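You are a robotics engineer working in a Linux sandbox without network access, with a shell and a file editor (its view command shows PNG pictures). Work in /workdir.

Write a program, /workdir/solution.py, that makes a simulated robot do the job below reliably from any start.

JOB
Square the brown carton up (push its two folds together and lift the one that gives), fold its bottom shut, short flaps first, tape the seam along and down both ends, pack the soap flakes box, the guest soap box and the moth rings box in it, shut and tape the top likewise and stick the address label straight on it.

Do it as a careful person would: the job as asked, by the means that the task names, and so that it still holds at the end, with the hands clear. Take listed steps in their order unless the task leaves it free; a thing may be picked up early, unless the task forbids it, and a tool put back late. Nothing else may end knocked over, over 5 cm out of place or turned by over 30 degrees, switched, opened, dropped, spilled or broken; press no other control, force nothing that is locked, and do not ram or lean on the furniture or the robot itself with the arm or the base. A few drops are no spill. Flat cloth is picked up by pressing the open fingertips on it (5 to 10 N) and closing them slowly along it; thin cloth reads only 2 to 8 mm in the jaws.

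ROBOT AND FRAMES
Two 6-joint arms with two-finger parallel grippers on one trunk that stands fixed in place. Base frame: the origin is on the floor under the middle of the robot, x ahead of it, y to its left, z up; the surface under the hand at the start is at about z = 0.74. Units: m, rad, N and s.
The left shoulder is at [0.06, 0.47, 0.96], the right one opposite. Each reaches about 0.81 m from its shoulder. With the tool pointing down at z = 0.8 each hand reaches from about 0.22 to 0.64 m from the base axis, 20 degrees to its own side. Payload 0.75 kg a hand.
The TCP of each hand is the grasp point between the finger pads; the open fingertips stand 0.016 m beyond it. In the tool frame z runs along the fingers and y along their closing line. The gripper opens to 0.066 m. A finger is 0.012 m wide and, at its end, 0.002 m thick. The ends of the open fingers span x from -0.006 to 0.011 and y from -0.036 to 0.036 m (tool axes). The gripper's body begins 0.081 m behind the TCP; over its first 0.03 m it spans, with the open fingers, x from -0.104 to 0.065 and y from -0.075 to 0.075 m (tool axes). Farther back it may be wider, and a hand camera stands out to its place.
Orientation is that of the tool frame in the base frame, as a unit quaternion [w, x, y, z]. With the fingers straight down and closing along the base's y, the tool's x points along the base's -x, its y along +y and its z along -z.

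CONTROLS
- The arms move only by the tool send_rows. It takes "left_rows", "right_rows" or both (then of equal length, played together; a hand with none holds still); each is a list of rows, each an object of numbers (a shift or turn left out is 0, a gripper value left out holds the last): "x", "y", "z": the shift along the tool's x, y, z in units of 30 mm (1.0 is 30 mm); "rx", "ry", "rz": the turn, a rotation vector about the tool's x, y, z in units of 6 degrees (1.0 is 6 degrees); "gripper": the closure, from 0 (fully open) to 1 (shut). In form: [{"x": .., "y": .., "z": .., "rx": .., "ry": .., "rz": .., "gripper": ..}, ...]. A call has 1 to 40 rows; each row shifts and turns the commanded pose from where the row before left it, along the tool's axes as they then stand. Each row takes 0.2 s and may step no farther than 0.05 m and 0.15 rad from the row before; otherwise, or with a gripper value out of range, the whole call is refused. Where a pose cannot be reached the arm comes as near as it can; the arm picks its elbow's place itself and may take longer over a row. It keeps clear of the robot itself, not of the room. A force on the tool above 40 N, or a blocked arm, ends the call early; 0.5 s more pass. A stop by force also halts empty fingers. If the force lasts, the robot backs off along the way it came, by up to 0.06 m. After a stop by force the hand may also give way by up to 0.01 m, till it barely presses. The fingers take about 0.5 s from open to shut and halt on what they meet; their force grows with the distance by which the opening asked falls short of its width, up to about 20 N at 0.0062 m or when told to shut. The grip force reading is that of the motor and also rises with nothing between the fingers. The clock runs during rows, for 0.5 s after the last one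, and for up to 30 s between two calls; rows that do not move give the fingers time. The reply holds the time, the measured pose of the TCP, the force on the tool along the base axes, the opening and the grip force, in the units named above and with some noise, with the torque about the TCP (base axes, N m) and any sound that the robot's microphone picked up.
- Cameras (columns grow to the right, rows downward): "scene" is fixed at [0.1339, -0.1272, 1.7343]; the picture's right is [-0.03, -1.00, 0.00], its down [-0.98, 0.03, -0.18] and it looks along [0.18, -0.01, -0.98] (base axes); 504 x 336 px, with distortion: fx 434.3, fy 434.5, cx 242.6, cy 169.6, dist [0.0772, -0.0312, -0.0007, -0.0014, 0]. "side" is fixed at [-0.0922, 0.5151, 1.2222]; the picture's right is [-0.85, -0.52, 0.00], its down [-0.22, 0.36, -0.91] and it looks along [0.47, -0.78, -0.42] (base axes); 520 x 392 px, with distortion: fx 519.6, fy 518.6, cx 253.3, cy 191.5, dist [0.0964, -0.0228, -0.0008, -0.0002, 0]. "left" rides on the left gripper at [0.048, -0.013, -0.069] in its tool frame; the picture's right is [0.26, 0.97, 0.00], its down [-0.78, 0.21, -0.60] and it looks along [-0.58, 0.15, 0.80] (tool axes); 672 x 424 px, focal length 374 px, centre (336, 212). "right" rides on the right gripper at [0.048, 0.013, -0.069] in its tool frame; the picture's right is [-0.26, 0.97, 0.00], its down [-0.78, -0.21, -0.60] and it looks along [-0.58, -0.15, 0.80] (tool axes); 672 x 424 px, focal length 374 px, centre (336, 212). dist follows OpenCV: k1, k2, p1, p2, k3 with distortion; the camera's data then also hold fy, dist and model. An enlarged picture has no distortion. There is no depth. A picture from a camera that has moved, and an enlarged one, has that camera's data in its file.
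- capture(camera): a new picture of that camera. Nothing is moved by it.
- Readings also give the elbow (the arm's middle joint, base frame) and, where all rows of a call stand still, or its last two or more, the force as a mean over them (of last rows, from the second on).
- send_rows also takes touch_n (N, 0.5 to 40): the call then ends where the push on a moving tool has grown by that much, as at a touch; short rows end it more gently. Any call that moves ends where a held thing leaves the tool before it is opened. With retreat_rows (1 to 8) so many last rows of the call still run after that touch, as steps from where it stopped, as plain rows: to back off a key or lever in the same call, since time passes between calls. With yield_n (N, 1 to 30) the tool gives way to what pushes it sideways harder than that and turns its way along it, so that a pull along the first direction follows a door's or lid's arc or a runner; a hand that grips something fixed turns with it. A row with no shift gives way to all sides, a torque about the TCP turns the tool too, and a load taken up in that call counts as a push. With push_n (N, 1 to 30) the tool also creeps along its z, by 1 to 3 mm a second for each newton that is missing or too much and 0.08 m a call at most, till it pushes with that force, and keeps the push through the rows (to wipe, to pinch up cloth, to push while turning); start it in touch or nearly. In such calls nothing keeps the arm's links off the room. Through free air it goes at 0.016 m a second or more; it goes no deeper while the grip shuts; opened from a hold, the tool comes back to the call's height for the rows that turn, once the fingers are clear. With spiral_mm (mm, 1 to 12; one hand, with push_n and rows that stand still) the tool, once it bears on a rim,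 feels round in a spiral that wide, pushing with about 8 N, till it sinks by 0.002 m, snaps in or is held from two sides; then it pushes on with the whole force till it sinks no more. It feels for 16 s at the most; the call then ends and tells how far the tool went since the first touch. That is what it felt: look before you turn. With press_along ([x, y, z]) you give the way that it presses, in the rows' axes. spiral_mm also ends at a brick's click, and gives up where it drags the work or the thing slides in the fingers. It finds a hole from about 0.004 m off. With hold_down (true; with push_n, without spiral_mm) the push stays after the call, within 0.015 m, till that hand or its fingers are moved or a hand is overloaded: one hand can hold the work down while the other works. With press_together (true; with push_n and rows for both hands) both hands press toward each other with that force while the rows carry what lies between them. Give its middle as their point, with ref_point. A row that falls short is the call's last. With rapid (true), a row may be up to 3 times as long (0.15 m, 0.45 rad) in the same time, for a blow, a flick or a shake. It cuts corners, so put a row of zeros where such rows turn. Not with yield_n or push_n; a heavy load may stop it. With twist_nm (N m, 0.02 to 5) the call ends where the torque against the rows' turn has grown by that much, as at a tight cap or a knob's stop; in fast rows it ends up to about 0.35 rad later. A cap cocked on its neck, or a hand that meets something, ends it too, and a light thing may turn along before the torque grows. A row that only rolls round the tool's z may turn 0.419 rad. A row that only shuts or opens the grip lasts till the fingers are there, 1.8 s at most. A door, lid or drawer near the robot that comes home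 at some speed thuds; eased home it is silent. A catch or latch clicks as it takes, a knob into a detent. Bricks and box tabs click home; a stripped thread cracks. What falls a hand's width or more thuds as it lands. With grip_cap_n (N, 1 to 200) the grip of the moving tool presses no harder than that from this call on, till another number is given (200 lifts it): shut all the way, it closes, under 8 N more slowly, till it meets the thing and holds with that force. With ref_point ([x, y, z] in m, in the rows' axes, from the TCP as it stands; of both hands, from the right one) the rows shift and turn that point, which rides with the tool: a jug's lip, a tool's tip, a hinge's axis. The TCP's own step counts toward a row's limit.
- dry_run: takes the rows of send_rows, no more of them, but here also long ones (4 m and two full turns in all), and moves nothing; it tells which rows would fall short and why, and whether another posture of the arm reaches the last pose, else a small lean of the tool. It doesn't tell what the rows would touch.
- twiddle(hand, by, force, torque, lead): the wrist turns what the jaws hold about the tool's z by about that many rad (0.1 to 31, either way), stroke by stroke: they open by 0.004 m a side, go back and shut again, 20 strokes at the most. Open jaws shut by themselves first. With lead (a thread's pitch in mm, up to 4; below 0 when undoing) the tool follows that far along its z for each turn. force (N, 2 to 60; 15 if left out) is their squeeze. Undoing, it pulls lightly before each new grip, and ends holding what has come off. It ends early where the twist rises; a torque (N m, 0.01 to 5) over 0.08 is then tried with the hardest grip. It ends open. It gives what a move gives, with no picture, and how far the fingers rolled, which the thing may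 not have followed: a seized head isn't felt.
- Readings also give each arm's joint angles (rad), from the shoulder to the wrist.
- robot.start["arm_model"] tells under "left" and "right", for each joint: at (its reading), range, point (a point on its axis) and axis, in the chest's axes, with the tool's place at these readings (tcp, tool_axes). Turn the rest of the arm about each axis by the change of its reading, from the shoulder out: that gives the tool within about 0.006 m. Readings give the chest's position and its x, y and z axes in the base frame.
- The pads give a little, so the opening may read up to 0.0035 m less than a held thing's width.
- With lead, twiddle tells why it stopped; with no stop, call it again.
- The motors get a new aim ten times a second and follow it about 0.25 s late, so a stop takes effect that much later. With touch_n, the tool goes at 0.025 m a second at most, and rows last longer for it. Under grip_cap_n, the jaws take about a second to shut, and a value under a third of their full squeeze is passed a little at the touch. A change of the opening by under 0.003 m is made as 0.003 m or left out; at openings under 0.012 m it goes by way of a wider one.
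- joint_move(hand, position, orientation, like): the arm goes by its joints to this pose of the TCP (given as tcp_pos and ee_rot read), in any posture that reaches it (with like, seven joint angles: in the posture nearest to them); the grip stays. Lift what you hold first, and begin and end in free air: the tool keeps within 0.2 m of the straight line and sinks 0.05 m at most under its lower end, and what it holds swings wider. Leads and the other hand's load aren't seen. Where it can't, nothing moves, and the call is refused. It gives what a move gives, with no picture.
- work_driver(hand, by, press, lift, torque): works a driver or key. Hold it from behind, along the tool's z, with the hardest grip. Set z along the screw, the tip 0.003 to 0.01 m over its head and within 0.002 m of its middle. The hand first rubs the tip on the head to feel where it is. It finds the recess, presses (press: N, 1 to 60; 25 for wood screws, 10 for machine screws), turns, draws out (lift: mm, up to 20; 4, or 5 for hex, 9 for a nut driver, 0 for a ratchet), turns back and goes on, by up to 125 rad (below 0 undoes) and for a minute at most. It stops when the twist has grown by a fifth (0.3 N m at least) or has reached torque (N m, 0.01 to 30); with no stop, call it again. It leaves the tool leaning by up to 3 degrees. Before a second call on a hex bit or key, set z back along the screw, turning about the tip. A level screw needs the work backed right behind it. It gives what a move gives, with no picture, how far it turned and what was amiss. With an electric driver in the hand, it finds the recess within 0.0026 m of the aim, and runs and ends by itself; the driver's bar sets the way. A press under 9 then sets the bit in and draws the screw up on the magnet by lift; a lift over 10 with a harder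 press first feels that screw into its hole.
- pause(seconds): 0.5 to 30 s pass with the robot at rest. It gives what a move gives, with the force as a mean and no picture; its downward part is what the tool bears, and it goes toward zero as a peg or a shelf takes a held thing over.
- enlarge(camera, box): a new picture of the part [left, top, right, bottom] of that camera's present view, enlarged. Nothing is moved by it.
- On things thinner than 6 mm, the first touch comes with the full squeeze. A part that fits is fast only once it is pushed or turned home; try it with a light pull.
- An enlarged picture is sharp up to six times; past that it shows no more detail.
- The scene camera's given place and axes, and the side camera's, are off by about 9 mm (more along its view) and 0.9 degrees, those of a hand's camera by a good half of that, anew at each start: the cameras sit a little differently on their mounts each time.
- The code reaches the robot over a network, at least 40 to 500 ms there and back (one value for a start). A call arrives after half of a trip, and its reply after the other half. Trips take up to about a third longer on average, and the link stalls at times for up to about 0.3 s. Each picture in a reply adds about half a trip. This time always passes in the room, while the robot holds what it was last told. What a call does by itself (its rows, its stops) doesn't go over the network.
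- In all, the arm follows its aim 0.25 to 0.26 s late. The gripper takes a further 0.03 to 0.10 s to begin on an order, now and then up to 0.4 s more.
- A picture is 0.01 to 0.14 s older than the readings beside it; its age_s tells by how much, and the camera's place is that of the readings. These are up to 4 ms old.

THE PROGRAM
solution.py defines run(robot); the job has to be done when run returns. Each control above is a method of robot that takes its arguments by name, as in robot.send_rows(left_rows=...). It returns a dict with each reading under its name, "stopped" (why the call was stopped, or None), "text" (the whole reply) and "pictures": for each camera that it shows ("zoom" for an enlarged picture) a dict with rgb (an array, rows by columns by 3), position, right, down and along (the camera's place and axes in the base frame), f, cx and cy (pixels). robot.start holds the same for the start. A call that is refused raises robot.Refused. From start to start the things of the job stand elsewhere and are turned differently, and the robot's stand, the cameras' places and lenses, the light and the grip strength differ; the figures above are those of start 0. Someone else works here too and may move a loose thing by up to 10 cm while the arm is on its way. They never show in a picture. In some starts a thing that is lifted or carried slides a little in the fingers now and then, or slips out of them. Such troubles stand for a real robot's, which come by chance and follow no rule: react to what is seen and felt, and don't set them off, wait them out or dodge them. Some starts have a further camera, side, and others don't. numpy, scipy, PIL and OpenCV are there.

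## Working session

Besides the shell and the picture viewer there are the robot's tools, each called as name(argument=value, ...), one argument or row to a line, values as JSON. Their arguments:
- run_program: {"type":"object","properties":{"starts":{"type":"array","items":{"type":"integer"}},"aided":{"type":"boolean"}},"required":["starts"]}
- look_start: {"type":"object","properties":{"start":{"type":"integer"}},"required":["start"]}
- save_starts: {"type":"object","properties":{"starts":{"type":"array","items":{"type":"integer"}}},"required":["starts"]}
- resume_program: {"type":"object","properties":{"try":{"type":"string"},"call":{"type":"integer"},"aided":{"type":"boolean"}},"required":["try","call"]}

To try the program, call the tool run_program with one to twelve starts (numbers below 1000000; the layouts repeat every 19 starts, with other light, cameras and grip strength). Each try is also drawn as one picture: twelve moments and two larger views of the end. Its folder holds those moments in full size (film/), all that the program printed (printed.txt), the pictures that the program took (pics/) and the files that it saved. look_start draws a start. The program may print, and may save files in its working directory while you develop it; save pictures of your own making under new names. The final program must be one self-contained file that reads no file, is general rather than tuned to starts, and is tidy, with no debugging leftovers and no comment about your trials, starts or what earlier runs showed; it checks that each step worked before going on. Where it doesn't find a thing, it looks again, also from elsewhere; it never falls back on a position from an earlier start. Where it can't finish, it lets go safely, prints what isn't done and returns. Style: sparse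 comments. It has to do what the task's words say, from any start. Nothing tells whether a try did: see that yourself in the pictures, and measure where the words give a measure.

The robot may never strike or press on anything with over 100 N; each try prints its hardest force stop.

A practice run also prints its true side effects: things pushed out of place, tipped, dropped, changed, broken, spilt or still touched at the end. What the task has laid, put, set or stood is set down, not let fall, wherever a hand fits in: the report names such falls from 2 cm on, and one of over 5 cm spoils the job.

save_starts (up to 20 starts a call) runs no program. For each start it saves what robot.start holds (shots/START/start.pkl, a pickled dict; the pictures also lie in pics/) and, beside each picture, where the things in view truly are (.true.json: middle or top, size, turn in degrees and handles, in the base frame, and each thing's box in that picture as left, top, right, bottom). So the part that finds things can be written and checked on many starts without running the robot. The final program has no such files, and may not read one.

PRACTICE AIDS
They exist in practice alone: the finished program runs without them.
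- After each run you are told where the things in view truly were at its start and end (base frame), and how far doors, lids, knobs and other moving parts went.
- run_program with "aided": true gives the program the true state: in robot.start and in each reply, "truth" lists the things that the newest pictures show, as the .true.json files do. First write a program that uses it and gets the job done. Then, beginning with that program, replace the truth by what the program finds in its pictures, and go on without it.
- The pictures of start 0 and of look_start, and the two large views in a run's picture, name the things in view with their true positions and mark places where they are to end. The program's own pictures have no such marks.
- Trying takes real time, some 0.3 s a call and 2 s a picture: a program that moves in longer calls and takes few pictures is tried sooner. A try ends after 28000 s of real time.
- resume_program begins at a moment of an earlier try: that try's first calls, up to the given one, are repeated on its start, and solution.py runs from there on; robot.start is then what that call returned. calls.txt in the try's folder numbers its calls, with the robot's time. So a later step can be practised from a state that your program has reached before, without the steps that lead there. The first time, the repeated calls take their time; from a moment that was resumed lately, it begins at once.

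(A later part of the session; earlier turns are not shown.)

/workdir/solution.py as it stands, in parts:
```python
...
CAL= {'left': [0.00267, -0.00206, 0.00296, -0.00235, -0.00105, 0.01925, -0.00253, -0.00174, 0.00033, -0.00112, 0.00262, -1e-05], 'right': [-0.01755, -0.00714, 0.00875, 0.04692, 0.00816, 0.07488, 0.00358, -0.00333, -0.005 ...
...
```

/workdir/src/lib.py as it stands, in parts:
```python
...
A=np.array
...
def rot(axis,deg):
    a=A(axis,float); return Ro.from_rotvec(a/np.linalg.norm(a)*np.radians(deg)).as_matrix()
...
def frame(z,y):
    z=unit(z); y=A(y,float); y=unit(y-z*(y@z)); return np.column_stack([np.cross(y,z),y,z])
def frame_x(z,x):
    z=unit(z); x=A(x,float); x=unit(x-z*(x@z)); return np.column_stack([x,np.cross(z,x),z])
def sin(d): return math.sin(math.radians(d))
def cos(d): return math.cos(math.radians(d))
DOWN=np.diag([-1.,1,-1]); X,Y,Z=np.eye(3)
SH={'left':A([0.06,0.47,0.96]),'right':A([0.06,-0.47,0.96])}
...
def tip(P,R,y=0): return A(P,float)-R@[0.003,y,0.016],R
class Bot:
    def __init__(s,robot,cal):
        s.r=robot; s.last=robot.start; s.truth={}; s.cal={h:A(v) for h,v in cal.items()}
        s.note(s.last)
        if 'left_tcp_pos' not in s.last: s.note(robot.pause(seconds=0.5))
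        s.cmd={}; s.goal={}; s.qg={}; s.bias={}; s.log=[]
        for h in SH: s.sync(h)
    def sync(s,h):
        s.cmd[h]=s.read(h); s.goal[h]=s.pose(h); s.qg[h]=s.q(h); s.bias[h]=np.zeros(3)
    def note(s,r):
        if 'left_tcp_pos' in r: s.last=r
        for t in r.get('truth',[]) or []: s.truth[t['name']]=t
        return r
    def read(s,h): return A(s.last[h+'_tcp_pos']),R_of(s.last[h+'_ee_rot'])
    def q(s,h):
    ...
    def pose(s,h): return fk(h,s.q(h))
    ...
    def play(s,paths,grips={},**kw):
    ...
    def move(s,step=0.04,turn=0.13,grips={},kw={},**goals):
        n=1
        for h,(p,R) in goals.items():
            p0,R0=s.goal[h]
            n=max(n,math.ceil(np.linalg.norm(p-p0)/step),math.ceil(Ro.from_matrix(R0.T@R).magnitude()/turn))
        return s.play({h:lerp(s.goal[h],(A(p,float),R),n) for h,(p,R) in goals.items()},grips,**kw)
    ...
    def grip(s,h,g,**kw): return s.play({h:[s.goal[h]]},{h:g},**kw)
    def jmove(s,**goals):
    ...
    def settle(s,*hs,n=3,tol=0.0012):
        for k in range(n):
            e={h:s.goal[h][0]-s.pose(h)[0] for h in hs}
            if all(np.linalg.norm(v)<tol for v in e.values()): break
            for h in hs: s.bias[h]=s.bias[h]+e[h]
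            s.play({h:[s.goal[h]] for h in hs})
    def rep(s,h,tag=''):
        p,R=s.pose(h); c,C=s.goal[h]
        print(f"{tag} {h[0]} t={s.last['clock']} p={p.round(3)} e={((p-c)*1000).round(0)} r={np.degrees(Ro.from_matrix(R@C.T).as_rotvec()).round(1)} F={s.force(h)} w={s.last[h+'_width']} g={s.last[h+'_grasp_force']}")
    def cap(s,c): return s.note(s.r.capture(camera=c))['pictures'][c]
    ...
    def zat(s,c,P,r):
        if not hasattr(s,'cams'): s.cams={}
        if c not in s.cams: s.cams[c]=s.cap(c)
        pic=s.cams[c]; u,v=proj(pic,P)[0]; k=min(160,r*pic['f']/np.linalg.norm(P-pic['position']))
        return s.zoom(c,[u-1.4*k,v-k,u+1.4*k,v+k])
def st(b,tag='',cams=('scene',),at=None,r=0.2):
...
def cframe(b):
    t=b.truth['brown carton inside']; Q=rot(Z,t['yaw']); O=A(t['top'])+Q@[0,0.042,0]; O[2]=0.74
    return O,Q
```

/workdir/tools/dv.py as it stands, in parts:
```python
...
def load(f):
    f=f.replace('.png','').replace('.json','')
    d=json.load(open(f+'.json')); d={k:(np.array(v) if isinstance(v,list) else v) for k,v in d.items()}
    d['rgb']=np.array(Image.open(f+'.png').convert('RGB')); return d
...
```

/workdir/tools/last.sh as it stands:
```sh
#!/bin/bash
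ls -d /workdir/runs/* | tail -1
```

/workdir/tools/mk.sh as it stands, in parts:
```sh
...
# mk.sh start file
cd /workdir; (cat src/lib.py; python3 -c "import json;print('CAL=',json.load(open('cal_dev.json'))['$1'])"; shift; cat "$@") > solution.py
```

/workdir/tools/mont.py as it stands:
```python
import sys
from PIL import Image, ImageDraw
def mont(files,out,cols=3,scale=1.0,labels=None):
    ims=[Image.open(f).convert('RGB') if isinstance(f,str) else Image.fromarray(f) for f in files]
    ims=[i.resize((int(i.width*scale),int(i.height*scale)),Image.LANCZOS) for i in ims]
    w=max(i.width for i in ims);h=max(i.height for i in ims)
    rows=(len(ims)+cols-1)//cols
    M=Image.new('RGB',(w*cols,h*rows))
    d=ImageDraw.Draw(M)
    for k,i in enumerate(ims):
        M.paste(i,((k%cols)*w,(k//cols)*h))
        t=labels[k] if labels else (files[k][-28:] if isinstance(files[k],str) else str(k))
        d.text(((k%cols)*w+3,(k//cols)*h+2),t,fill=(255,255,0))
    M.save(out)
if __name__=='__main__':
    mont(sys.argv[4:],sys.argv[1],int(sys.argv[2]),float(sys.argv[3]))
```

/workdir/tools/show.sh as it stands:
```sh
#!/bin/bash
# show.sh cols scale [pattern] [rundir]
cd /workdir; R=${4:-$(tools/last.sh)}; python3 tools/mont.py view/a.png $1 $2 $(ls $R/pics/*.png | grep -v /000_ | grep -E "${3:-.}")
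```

run_program(
  starts=[6],
  aided=true,
)

```text
start 6: the program ran to its end; ended at 48 s after 51 calls; force stops 0; side effects: parcel gun is still touched; picture: runs/011_start6/film.png
truly, at the start (base frame, m): brown carton middle [0.375, -0.055, 0.742], turned -94.0 degrees; soap flakes box middle [0.381, 0.119, 0.77], turned -148.0 degrees; brown carton inside top [0.333, -0.052, 0.818], turned -94.0 degrees; guest soap box middle [0.365, 0.24, 0.76], turned 172.0 degrees; moth rings box middle [0.243, 0.165, 0.771], turned -102.0 degrees; address label middle [0.513, 0.165, 0.815], turned -86.0 degrees; brown carton left wall middle [0.377, -0.025, 0.748], turned to 2.0 degrees (shut 90.0, open 0.0); brown carton left bottom flap middle [0.295, -0.02, 0.748], turned to 0.0 degrees (shut 90.0, open 0.0); brown carton front bottom flap middle [0.289, -0.05, 0.742], turned to 0.0 degrees (shut 90.0, open 0.0); brown carton back wall middle [0.366, -0.205, 0.751], turned to 178.0 degrees (shut 90.0, open 0.0); brown carton left top flap middle [0.46, -0.031, 0.748], turned to 0.0 degrees (shut 90.0, open 0.0); brown carton back bottom flap middle [0.279, -0.199, 0.751], turned to 0.0 degrees (shut 90.0, open 0.0); brown carton front top flap middle [0.462, -0.061, 0.742], turned to 0.0 degrees (shut 90.0, open 0.0); brown carton right wall middle [0.364, -0.235, 0.744], turned to 2.0 degrees (shut 90.0, open 0.0); brown carton back top flap middle [0.452, -0.211, 0.751], turned to 0.0 degrees (shut 90.0, open 0.0); brown carton right bottom flap middle [0.281, -0.229, 0.744], turned to -0.0 degrees (shut 90.0, open 0.0)
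truly, at the end (base frame, m): brown carton middle [0.375, -0.055, 0.742], turned -94.0 degrees; soap flakes box middle [0.381, 0.119, 0.77], turned -148.0 degrees; brown carton inside top [0.333, -0.052, 0.818], turned -94.0 degrees; guest soap box middle [0.365, 0.24, 0.76], turned 172.0 degrees; moth rings box middle [0.243, 0.165, 0.771], turned -102.0 degrees; address label middle [0.513, 0.165, 0.815], turned -86.0 degrees; red tape gun middle [0.381, -0.455, 0.903], turned -119.0 degrees; brown carton right top flap middle [0.446, -0.24, 0.744], turned to -0.0 degrees (shut 90.0, open 0.0); brown carton right wall middle [0.364, -0.235, 0.744], turned to 2.0 degrees (shut 90.0, open 0.0); brown carton back top flap middle [0.452, -0.211, 0.751], turned to 0.0 degrees (shut 90.0, open 0.0); brown carton back wall middle [0.366, -0.205, 0.751], turned to 178.0 degrees (shut 90.0, open 0.0); brown carton right bottom flap middle [0.281, -0.229, 0.744], turned to -0.0 degrees (shut 90.0, open 0.0); brown carton back bottom flap middle [0.279, -0.199, 0.751], turned to 0.0 degrees (shut 90.0, open 0.0); label feeder middle [0.538, 0.167, 0.777], turned -86.0 degrees; carton leaflet middle [0.684, -0.146, 0.873], turned -88.0 degrees; brown carton left bottom flap middle [0.295, -0.02, 0.748], turned to 0.0 degrees (shut 90.0, open 0.0)
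truly, parts that move: brown carton left wall turns from 90 (shut) to 0 (open) degrees: 2 at the start, 2 to 2 on the way, 2 at the end; brown carton left bottom flap turns from 90 (shut) to 0 (open) degrees: 0 at the start, 0 to 0 on the way, 0 at the end; brown carton front bottom flap turns from 90 (shut) to 0 (open) degrees: 0 at the start, 0 to 0 on the way, 0 at the end; brown carton back wall turns from 90 (shut) to 0 (open) degrees: 178 at the start, 178 to 178 on the way, 178 at the end; brown carton left top flap turns from 90 (shut) to 0 (open) degrees: 0 at the start, 0 to 0 on the way, 0 at the end; brown carton back bottom flap turns from 90 (shut) to 0 (open) degrees: 0 at the start, 0 to 0 on the way, 0 at the end; brown carton front top flap turns from 90 (shut) to 0 (open) degrees: 0 at the start, 0 to 0 on the way, 0 at the end; brown carton right wall turns from 90 (shut) to 0 (open) degrees: 2 at the start, 2 to 2 on the way, 2 at the end
=27.9 p=[ 0.404 -0.464  0.971] e=[4. 3. 5.] r=[ 0.4 -0.4  0.1] F=[ 1.8  0.  -0.2] w=0.0216 g=32.2
touch [0.395, -0.393, 0.898] 103.0 96 in tool: c [  9.  16. 101.] h [-3. -1.  9.] swing -7.7 inplane -0.1
 r t=28.9 p=[ 0.405 -0.461  0.968] e=[ 5.  6. 10.] r=[ 1.3 -0.8 -0.4] F=[ 1.3 -1.1  7.1] w=0.0216 g=31.6
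press [0.397, -0.388, 0.896] 102.0 96 in tool: c [  9.  16. 101.] h [-4. -1.  8.] swing -8.2 inplane -0.3
 r t=30.5 p=[ 0.402 -0.488  0.963] e=[2. 9. 6.] r=[ 2.  -0.3 -0.5] F=[-6.2  3.8  2.8] w=0.0216 g=31.6
drag [0.394, -0.413, 0.895] 102.0 96 in tool: c [ 9. 18. 99.] h [-4. -2.  8.] swing -8.1 inplane 1.6
 r t=32.6 p=[ 0.403 -0.537  0.962] e=[3. 9. 5.] r=[ 1.9 -0.2 -0.2] F=[-6.2  4.4  1. ] w=0.0218 g=32.0
drag [0.395, -0.462, 0.894] 102.0 96 in tool: c [  9.  19. 100.] h [-4. -2.  8.] swing -7.7 inplane 2.1
 r t=34.6 p=[ 0.403 -0.597  0.961] e=[3. 9. 4.] r=[ 2.3 -0.2 -0.1] F=[-6.5  6.4  1.9] w=0.0218 g=32.3
drag [0.395, -0.522, 0.894] 102.0 96 in tool: c [ 9. 19. 99.] h [-3. -2.  8.] swing -7.7 inplane 2.2
 r t=37.0 p=[ 0.406 -0.522  0.989] e=[6. 5. 6.] r=[ 2.6 -0.5 -0.5] F=[ 7.2 -1.4 12.2] w=0.0223 g=31.6
phi15 [0.397, -0.469, 0.902] 111.0 98 in tool: c [10. 24. 99.] h [-4. -1.  8.] swing -8.8 inplane 4.9
 r t=39.0 p=[ 0.407 -0.458  0.996] e=[ 7.  7. 14.] r=[ 2.1 -1.8 -0.3] F=[ 6.9  1.  18.9] w=0.0226 g=32.1
phi0 [0.394, -0.435, 0.897] 155.0 100 in tool: c [ 16.  19. 100.] h [-3. -2.  8.] swing -11.8 inplane 2.4
 r t=40.9 p=[ 0.401 -0.404  0.973] e=[1. 1. 8.] r=[ 0.9 -0.4  0.5] F=[-5.9 -2.3  1.6] w=0.0216 g=31.5
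phi-15 [0.382, -0.414, 0.874] -133.0 104 in tool: c [20. 14. 98.] h [-5. -0.  8.] swing -15.3 inplane -1.8
 r t=42.7 p=[ 0.401 -0.35   0.938] e=[1. 1. 6.] r=[0.9 0.1 0. ] F=[-7.  -4.4 -2.7] w=0.0218 g=31.8
phi-30 [0.38, -0.387, 0.846] -118.0 103 in tool: c [21. 13. 99.] h [-4. -1.  8.] swing -15.3 inplane -2.2
 r t=44.1 p=[ 0.402 -0.364  0.944] e=[ 2.  6. -8.] r=[ 0.6  1.4 -0.2] F=[ 4.9  3.5 -7.3] w=0.0216 g=32.2
lift0.765 [0.381, -0.4, 0.851] -119.0 103 in tool: c [19. 15. 99.] h [-4. -1.  8.] swing -14.1 inplane -1.2
 r t=45.7 p=[ 0.403 -0.389  0.969] e=[ 3.  7. -7.] r=[ 0.6  1.5 -0.2] F=[ 4.1  1.9 -6.3] w=0.0216 g=32.2
lift0.79 [0.382, -0.424, 0.877] -119.0 103 in tool: c [18. 15. 98.] h [-5. -1.  8.] swing -14.0 inplane -1.2
 r t=47.5 p=[ 0.402 -0.42   0.997] e=[  2.   5. -10.] r=[0.8 2.  0.1] F=[ -1.3   0.2 -10.1] w=0.0216 g=31.9
lift0.82 [0.381, -0.455, 0.903] -119.0 104 in tool: c [18. 16. 99.] h [-4. -1.  8.] swing -13.6 inplane -0.5
```

```bash
cd /workdir; tools/show.sh 5 0.7 zoom; head -c 1000 $(tools/last.sh)/printed.txt
```

```text
align [0.531, -0.462, 0.896] 3.0 52 in tool: c [-61.  16.  80.] h [-3. -2.  7.] swing 38.8 inplane -0.0
align [0.538, -0.466, 0.931] 1.0 44 in tool: c [-17.  16. 101.] h [-2. -1. 10.] swing 9.2 inplane 0.0
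align [0.531, -0.466, 0.923] 2.0 52 in tool: c [ 10.  17. 104.] h [-2. -1. 12.] swing -7.4 inplane 0.1
aligned [0.517, -0.466, 0.924] 2.0 58 in tool: c [ 10.  17. 104.] h [-3. -1. 11.] swing -7.4 inplane -0.2
vertical [0.362, -0.439, 0.953] 171.0 98 in tool: c [  9.  16. 101.] h [-4. -1.  8.] swing -8.4 inplane -0.2
 r t=26.0 p=[ 0.4   -0.467  1.013] e=[ 0. -0. -1.] r=[0.4 0.2 0. ] F=[-8.8  2.6 -6.8] w=0.0216 g=32.5
tilted [0.391, -0.396, 0.94] 104.0 97 in tool: c [  9.  16. 100.] h [-4. -2.  8.] swing -7.9 inplane 0.1
 r t=27.9 p=[ 0.404 -0.464  0.971] e=[4. 3. 5.] r=[ 0.4 -0.4  0.1] F=[ 1.8  0.  -0.2] w=0.0216 g=32.2
touch [0.395, -0.393, 0.898] 103.0 96 in tool: c [  9.  16. 101.] h [-3. -1.  9.] swing -7.7 inplane -0.1
 r t=28.9 p=[ 0.405 -0.461  0.968] e=[ 5.  6. 10.] r=[ 1.3 -0
```

View /workdir/view/a.png

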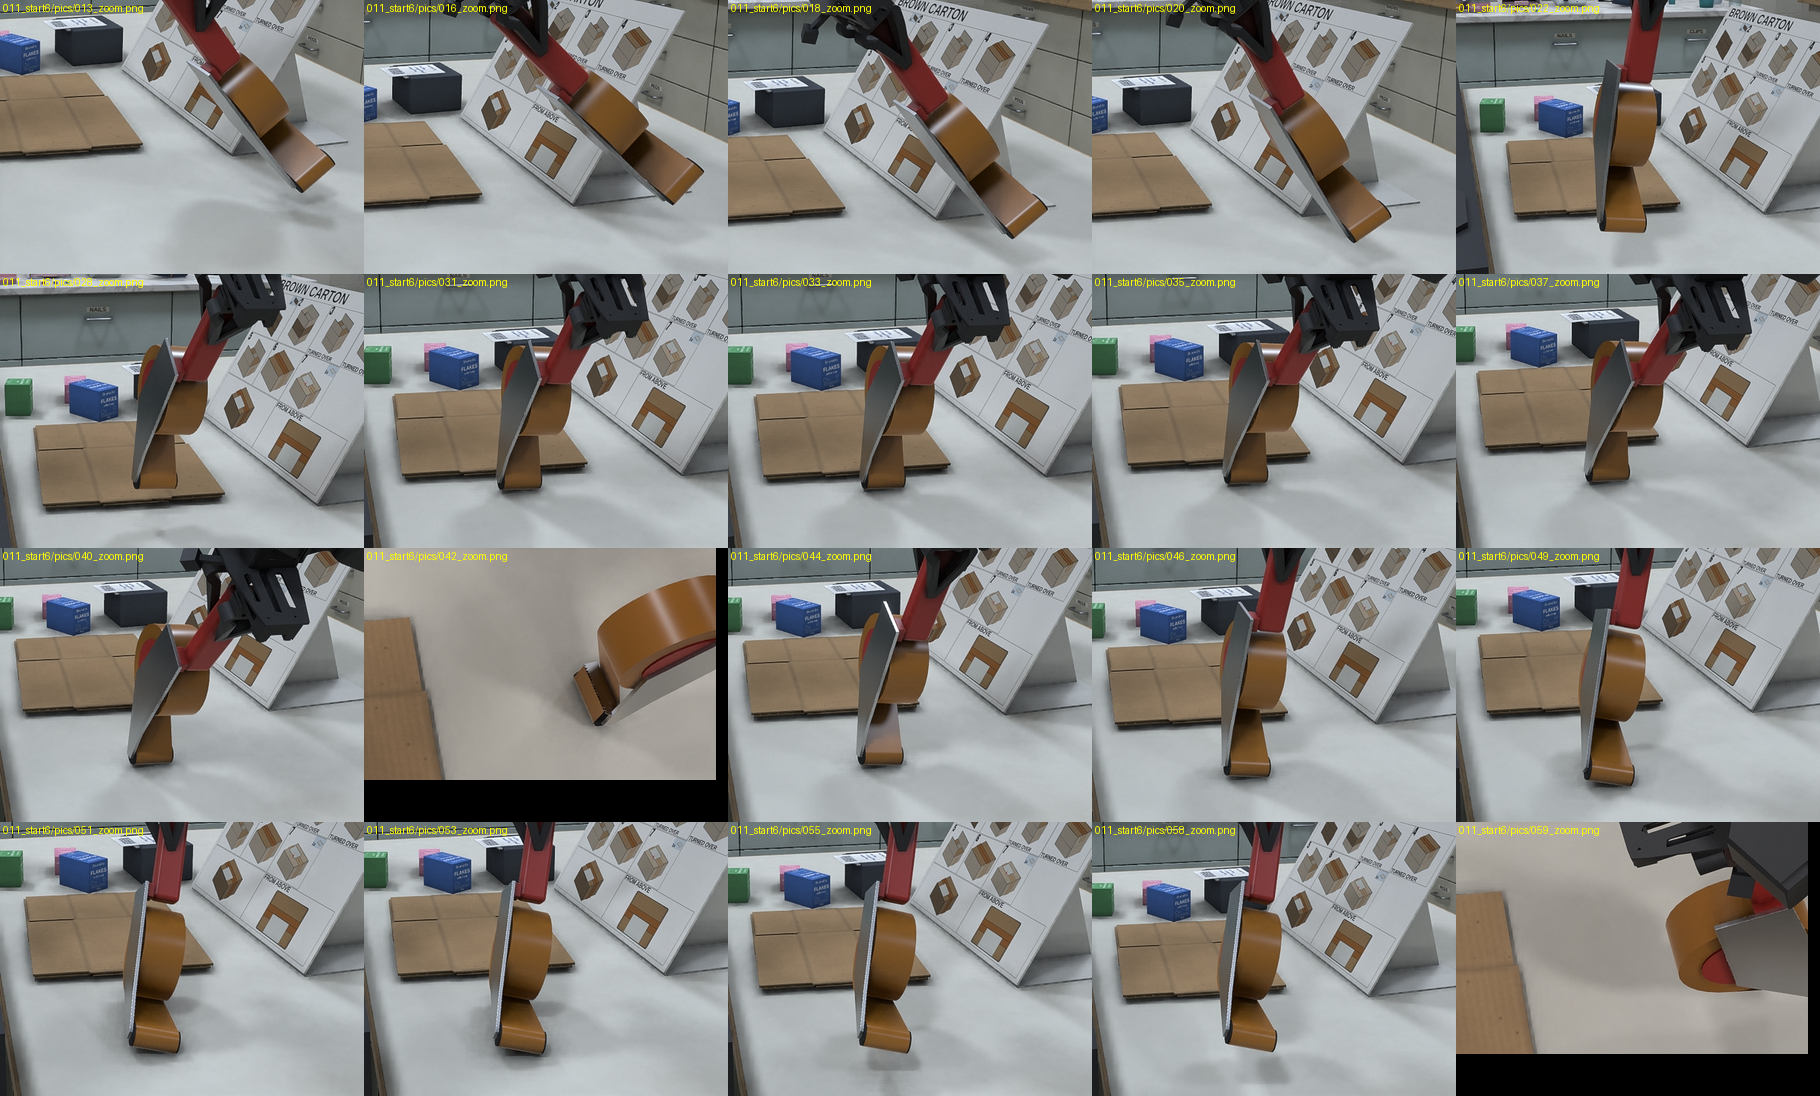

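```bash
cd /workdir; python3 - <<'E'
s=open('src/lib.py').read()
s=s.replace("""        s.r=robot; s.last""","""        s.r=Counted(robot,s); s.n=0; s.states={}; s.mem={}; s.last""")
s=s.replace("s.note(robot.pause(seconds=0.5))","s.note(s.r.pause(seconds=0.5))")
s=s.replace("""        for h in SH: s.sync(h)
""","""        for h in SH: s.sync(h)
        if RESUME:
            n,d=pickle.loads(RESUME); s.n+=n; s.cmd,s.goal,s.qg,s.bias,s.mem,T=d; s.truth={**T,**s.truth}
        global BOT; BOT=s
    def mark(s,tag):
        s.note(s.r.pause(seconds=0.5)); s.states[tag]=(s.n,pickle.loads(pickle.dumps((s.cmd,s.goal,s.qg,s.bias,s.mem,s.truth)))); print('MARK',tag,s.n)
        pickle.dump(s.states,open('states.pkl','wb'))
""")
s=s.replace("class Bot:","""class Counted:
    def __init__(s,r,b): s.r=r; s.b=b; s.Refused=r.Refused
    def __getattr__(s,k):
        def f(**kw):
            r=getattr(s.r,k)(**kw); s.b.n+=1; return r
        return f
class Bot:""")
open('src/lib.py','w').write(s)
E
cat > tools/mk.py <<'E'
import sys,json,pickle,glob,os
# mk.py start[:run:tag] files...
a=sys.argv[1].split(':'); os.chdir('/workdir'); R=None
if len(a)>1:
    d=glob.glob(f'runs/{int(a[1]):03d}_*')[0]; s=pickle.load(open(d+'/states.pkl','rb'))[a[2]]; R=pickle.dumps(s); print('resume',os.path.basename(d),s[0])
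open('solution.py','w').write(open('src/lib.py').read()+f"CAL={json.load(open('cal_dev.json'))[a[0]]}\nRESUME={R!r}\nSTAGE={(a[2] if R else None)!r}\n"+''.join(open(f).read() for f in sys.argv[2:]))
E
cat > src/gun.py <<'E'
def gun(b,tag,pic=True):
    p,R=b.pose('right')
    if pic: b.zat('side',p+R[:,2]*0.17,0.14)
    g=b.truth.get('red tape gun')
    if g is None: b.cap('right'); g=b.truth['red tape gun']
    c=R.T@(A(g['centre'])-p)*1000; h=R.T@(A(g['handles'][0])-p)*1000; d=c-h
    sw=math.degrees(math.atan2(-d[0],d[2])); ip=math.degrees(math.atan2(d[1],math.hypot(d[0],d[2])))-10.6
    print(tag,'in tool: h',h.round(0),'swing',round(sw,1),'inplane',round(ip,1))
    b.mem['gun']=(sw,h/1000)
    return sw
def gun_at(b,P,phi,pull=-Y):
    sw,h=b.mem['gun']; S=rot(Y,-sw)
    R=frame(-Z*cos(phi)-pull*sin(phi),-pull*cos(phi)+Z*sin(phi))@S.T
    return A(P)-R@(h+S@[0,-0.035,0.2345]),R
def take_gun(b,G,yaw):
    Q=rot(Z,yaw)
    R=frame_x(-Z,Q[:,0]*-1); p=G+Q@[-0.088,-0.0175,0.008]
    b.jmove(right=(p+0.15*Z,R)); b.move(right=(p+0.06*Z,R)); b.settle('right') 
    b.move(right=(p,R),step=0.02); b.settle('right')
    b.grip('right',1)
    def arc(a): return p+Q[:,0]*0.235*(1-cos(a))+Z*(0.235*sin(a)-0.029*(1-cos(a))),R
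    b.play({'right':[arc(a) for a in np.linspace(0,80,14)[1:]]})
    p=A([0.47,-0.48,1.02]); a=gun(b,'align')+4
    b.move(right=(p,rot(Y,-a)@DOWN),turn=0.06)
    b.move(right=(A([0.38,-0.45,1.08]),DOWN),turn=0.1); gun(b,'vertical')
E
cat > src/e2.py <<'E'
def run(robot):
    b=Bot(robot,CAL)
    O,Q=cframe(b)
    if STAGE is None:
        take_gun(b,A([0.376,-0.464,0.769]),2)
        RL=frame(-Z*cos(20)-Y*sin(20),Y)
        b.jmove(left=tip(O+Q@[-0.08,-0.08,0.08],RL)); b.move(left=tip(O+Q@[-0.08,-0.08,0.002],RL),grips={'left':1},step=0.02); b.rep('left')
        b.move(right=gun_at(b,O+Q@[0.06,0,0.07],35)); b.settle('right'); b.rep('right'); gun(b,'tilted')
        b.mark('ready')
    def at(x,z,phi): return gun_at(b,O+Q@[x,0,0.0125+0.0125+z],phi)
    b.move(right=at(0.06,0,35),step=0.01); b.rep('right'); gun(b,'touch')
    b.move(right=at(0.06,-0.008,35),step=0.01); b.rep('right'); gun(b,'press')
    for x in (0.08,0.13,0.2):
        b.move(right=at(x,-0.008,35),step=0.01); b.rep('right'); gun(b,'drag')
    b.zat('scene',O+Q@[0.13,0,0],0.12)
    b.mark('dragged')
    for phi in (15,-5,-25):
        b.move(right=at(0.2,-0.002,phi),step=0.02,turn=0.06); b.rep('right'); gun(b,f'phi{phi}')
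    for z in (0.015,0.04,0.07):
        b.move(right=at(0.2+z,z,-25),step=0.01); b.rep('right'); gun(b,f'lift{z}')
    b.zat('scene',O+Q@[0.13,0,0],0.12); st(b)
E
python3 tools/mk.py 6 src/gun.py src/e2.py
```

```text
(no output)
```

run_program(
  starts=[6],
  aided=true,
)

```text
start 6: the program ran to its end; ended at 52 s after 49 calls; force stops 0; side effects: parcel left bottom is still touched; parcel gun is still touched; picture: runs/012_start6/film.png
truly, at the start (base frame, m): brown carton middle [0.375, -0.055, 0.742], turned -94.0 degrees; soap flakes box middle [0.381, 0.119, 0.77], turned -148.0 degrees; brown carton inside top [0.333, -0.052, 0.818], turned -94.0 degrees; guest soap box middle [0.365, 0.24, 0.76], turned 172.0 degrees; moth rings box middle [0.243, 0.165, 0.771], turned -102.0 degrees; address label middle [0.513, 0.165, 0.815], turned -86.0 degrees; brown carton left wall middle [0.377, -0.025, 0.748], turned to 2.0 degrees (shut 90.0, open 0.0); brown carton left bottom flap middle [0.295, -0.02, 0.748], turned to 0.0 degrees (shut 90.0, open 0.0); brown carton front bottom flap middle [0.289, -0.05, 0.742], turned to 0.0 degrees (shut 90.0, open 0.0); brown carton back wall middle [0.366, -0.205, 0.751], turned to 178.0 degrees (shut 90.0, open 0.0); brown carton left top flap middle [0.46, -0.031, 0.748], turned to 0.0 degrees (shut 90.0, open 0.0); brown carton back bottom flap middle [0.279, -0.199, 0.751], turned to 0.0 degrees (shut 90.0, open 0.0); brown carton front top flap middle [0.462, -0.061, 0.742], turned to 0.0 degrees (shut 90.0, open 0.0); brown carton right wall middle [0.364, -0.235, 0.744], turned to 2.0 degrees (shut 90.0, open 0.0); brown carton back top flap middle [0.452, -0.211, 0.751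], turned to 0.0 degrees (shut 90.0, open 0.0); brown carton right bottom flap middle [0.281, -0.229, 0.744], turned to -0.0 degrees (shut 90.0, open 0.0)
truly, at the end (base frame, m): brown carton middle [0.376, -0.056, 0.742], turned -94.0 degrees; soap flakes box middle [0.381, 0.119, 0.77], turned -148.0 degrees; brown carton inside top [0.334, -0.053, 0.818], turned -94.0 degrees; guest soap box middle [0.365, 0.24, 0.76], turned 172.0 degrees; moth rings box middle [0.243, 0.165, 0.771], turned -102.0 degrees; address label middle [0.513, 0.165, 0.815], turned -86.0 degrees; brown carton left bottom flap middle [0.295, -0.02, 0.748], turned to 0.4 degrees (shut 90.0, open 0.0); brown carton front bottom flap middle [0.29, -0.05, 0.742], turned to -0.0 degrees (shut 90.0, open 0.0); brown carton left wall middle [0.378, -0.026, 0.748], turned to 2.0 degrees (shut 90.0, open 0.0); red tape gun middle [0.359, -0.21, 0.93], turned -93.0 degrees; brown carton left top flap middle [0.46, -0.031, 0.748], turned to 0.0 degrees (shut 90.0, open 0.0); brown carton front top flap middle [0.462, -0.062, 0.742], turned to 0.0 degrees (shut 90.0, open 0.0); brown carton back bottom flap middle [0.279, -0.199, 0.751], turned to 0.0 degrees (shut 90.0, open 0.0); brown carton back wall middle [0.366, -0.205, 0.751], turned to 178.0 degrees (shut 90.0, open 0.0); brown carton right bottom flap middle [0.281, -0.23, 0.744], turned to -0.0 degrees (shut 90.0, open 0.0); label feeder middle [0.538, 0.167, 0.777], turned -86.0 degrees
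truly, parts that move: brown carton left wall turns from 90 (shut) to 0 (open) degrees: 2 at the start, 2 to 2 on the way, 2 at the end; brown carton left bottom flap turns from 90 (shut) to 0 (open) degrees: 0 at the start, 0 to 0.4 on the way, 0.4 at the end; brown carton front bottom flap turns from 90 (shut) to 0 (open) degrees: 0 at the start, 0 to 0 on the way, -0 at the end; brown carton back wall turns from 90 (shut) to 0 (open) degrees: 178 at the start, 178 to 178 on the way, 178 at the end; brown carton left top flap turns from 90 (shut) to 0 (open) degrees: 0 at the start, 0 to 0 on the way, 0 at the end; brown carton back bottom flap turns from 90 (shut) to 0 (open) degrees: 0 at the start, 0 to 0 on the way, 0 at the end; brown carton front top flap turns from 90 (shut) to 0 (open) degrees: 0 at the start, 0 to 0 on the way, 0 at the end; brown carton right wall turns from 90 (shut) to 0 (open) degrees: 2 at the start, 2 to 2 on the way, 2 at the end
align in tool: h [-0. -1.  7.] swing 39.4 inplane -0.3
vertical in tool: h [-3. -1.  8.] swing -3.4 inplane -0.3
 l t=23.2 p=[0.305 0.035 0.764] e=[ 2. -1.  7.] r=[-0.2 -0.6 -0.1] F=[-1.1  0.6  2. ] w=0.0 g=22.6
 r t=27.4 p=[ 0.369 -0.223  1.029] e=[ 1.  1. -0.] r=[0.1 0.4 0.5] F=[-3.9 -1.3 -6.1] w=0.0216 g=32.1
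tilted in tool: h [-2. -1.  8.] swing -2.8 inplane 0.1
MARK ready 21
 r t=30.6 p=[ 0.372 -0.223  0.989] e=[4. 1. 5.] r=[-0.  -0.6  0.3] F=[1.  1.  0.2] w=0.0216 g=31.7
touch in tool: h [-1. -2.  8.] swing -2.4 inplane 0.3
 r t=31.6 p=[ 0.373 -0.221  0.982] e=[4. 2. 5.] r=[ 0.4 -0.6  0.7] F=[1.  1.2 0.5] w=0.0216 g=32.4
press in tool: h [-2. -2.  8.] swing -2.9 inplane -0.1
 r t=33.0 p=[ 0.373 -0.236  0.979] e=[7. 7. 3.] r=[ 1.1  0.3 -0. ] F=[6.9 3.5 2.7] w=0.0216 g=32.2
drag in tool: h [-2. -1.  7.] swing -3.3 inplane 0.0
 r t=35.0 p=[ 0.37  -0.287  0.979] e=[7. 6. 3.] r=[1.4 0.4 0.2] F=[6.9 3.4 1.8] w=0.0216 g=32.2
drag in tool: h [-2. -2.  7.] swing -2.9 inplane 1.0
 r t=37.3 p=[ 0.364 -0.357  0.978] e=[6. 5. 2.] r=[1.4 0.  0. ] F=[5.5 0.7 0. ] w=0.0216 g=32.4
drag in tool: h [-2. -2.  7.] swing -2.8 inplane 1.0
MARK dragged 34
 r t=41.0 p=[ 0.358 -0.281  1.007] e=[-0.  0.  1.] r=[0.5 0.2 0. ] F=[-7.  -2.9 -6.5] w=0.0216 g=31.9
phi15 in tool: h [-2. -1.  8.] swing -2.7 inplane 1.0
 r t=43.1 p=[ 0.359 -0.197  1.005] e=[ 1. -0.  4.] r=[ 0.8 -0.   0.1] F=[-6.2 -6.3 -4.6] w=0.0216 g=31.7
phi-5 in tool: h [-1. -1.  8.] swing -2.1 inplane 0.9
 r t=45.1 p=[ 0.362 -0.118  0.972] e=[3. 1. 4.] r=[0.4 0.3 0.1] F=[ -7.  -10.9  -4.9] w=0.0216 g=32.1
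phi-25 in tool: h [-2. -1.  8.] swing -2.4 inplane -0.0
 r t=46.5 p=[ 0.36  -0.128  0.97 ] e=[  3.   7. -14.] r=[-1.3  1.1 -0.1] F=[ 7.9 13.4 -1.6] w=0.0216 g=32.1
lift0.015 in tool: h [-2. -2.  8.] swing -2.5 inplane 0.5
 r t=48.1 p=[ 0.359 -0.15   0.996] e=[  3.   9. -13.] r=[-0.6  1.2  0. ] F=[ 7.9 10.9 -3.5] w=0.0216 g=31.9
lift0.04 in tool: h [-2. -2.  8.] swing -1.9 inplane -0.2
 r t=50.0 p=[ 0.359 -0.18   1.029] e=[  5.   9. -11.] r=[-0.4  0.7  0. ] F=[ 8.5 10.3 -2.2] w=0.0216 g=32.3
lift0.07 in tool: h [-2. -1.  8.] swing -2.5 inplane -0.4
 | C [0.376, -0.056, 0.742] -94.0 0 | in [0.334, -0.053, 0.818] -94.0 | babo=0 bawa=178 frbo=-0 frto=0 lebo=0 leto=0 lewa=2 ribo=-0
```

```bash
cd /workdir; tools/show.sh 4 0.8 zoom; head -c 400 $(tools/last.sh)/printed.txt
```

```text
align in tool: h [-0. -1.  7.] swing 39.4 inplane -0.3
vertical in tool: h [-3. -1.  8.] swing -3.4 inplane -0.3
 l t=23.2 p=[0.305 0.035 0.764] e=[ 2. -1.  7.] r=[-0.2 -0.6 -0.1] F=[-1.1  0.6  2. ] w=0.0 g=22.6
 r t=27.4 p=[ 0.369 -0.223  1.029] e=[ 1.  1. -0.] r=[0.1 0.4 0.5] F=[-3.9 -1.3 -6.1] w=0.0216 g=32.1
tilted in tool: h [-2. -1.  8.] swing -2.8 inplane 0.1
MARK ready 21
 r t=30.6 p=[ 0.3
```

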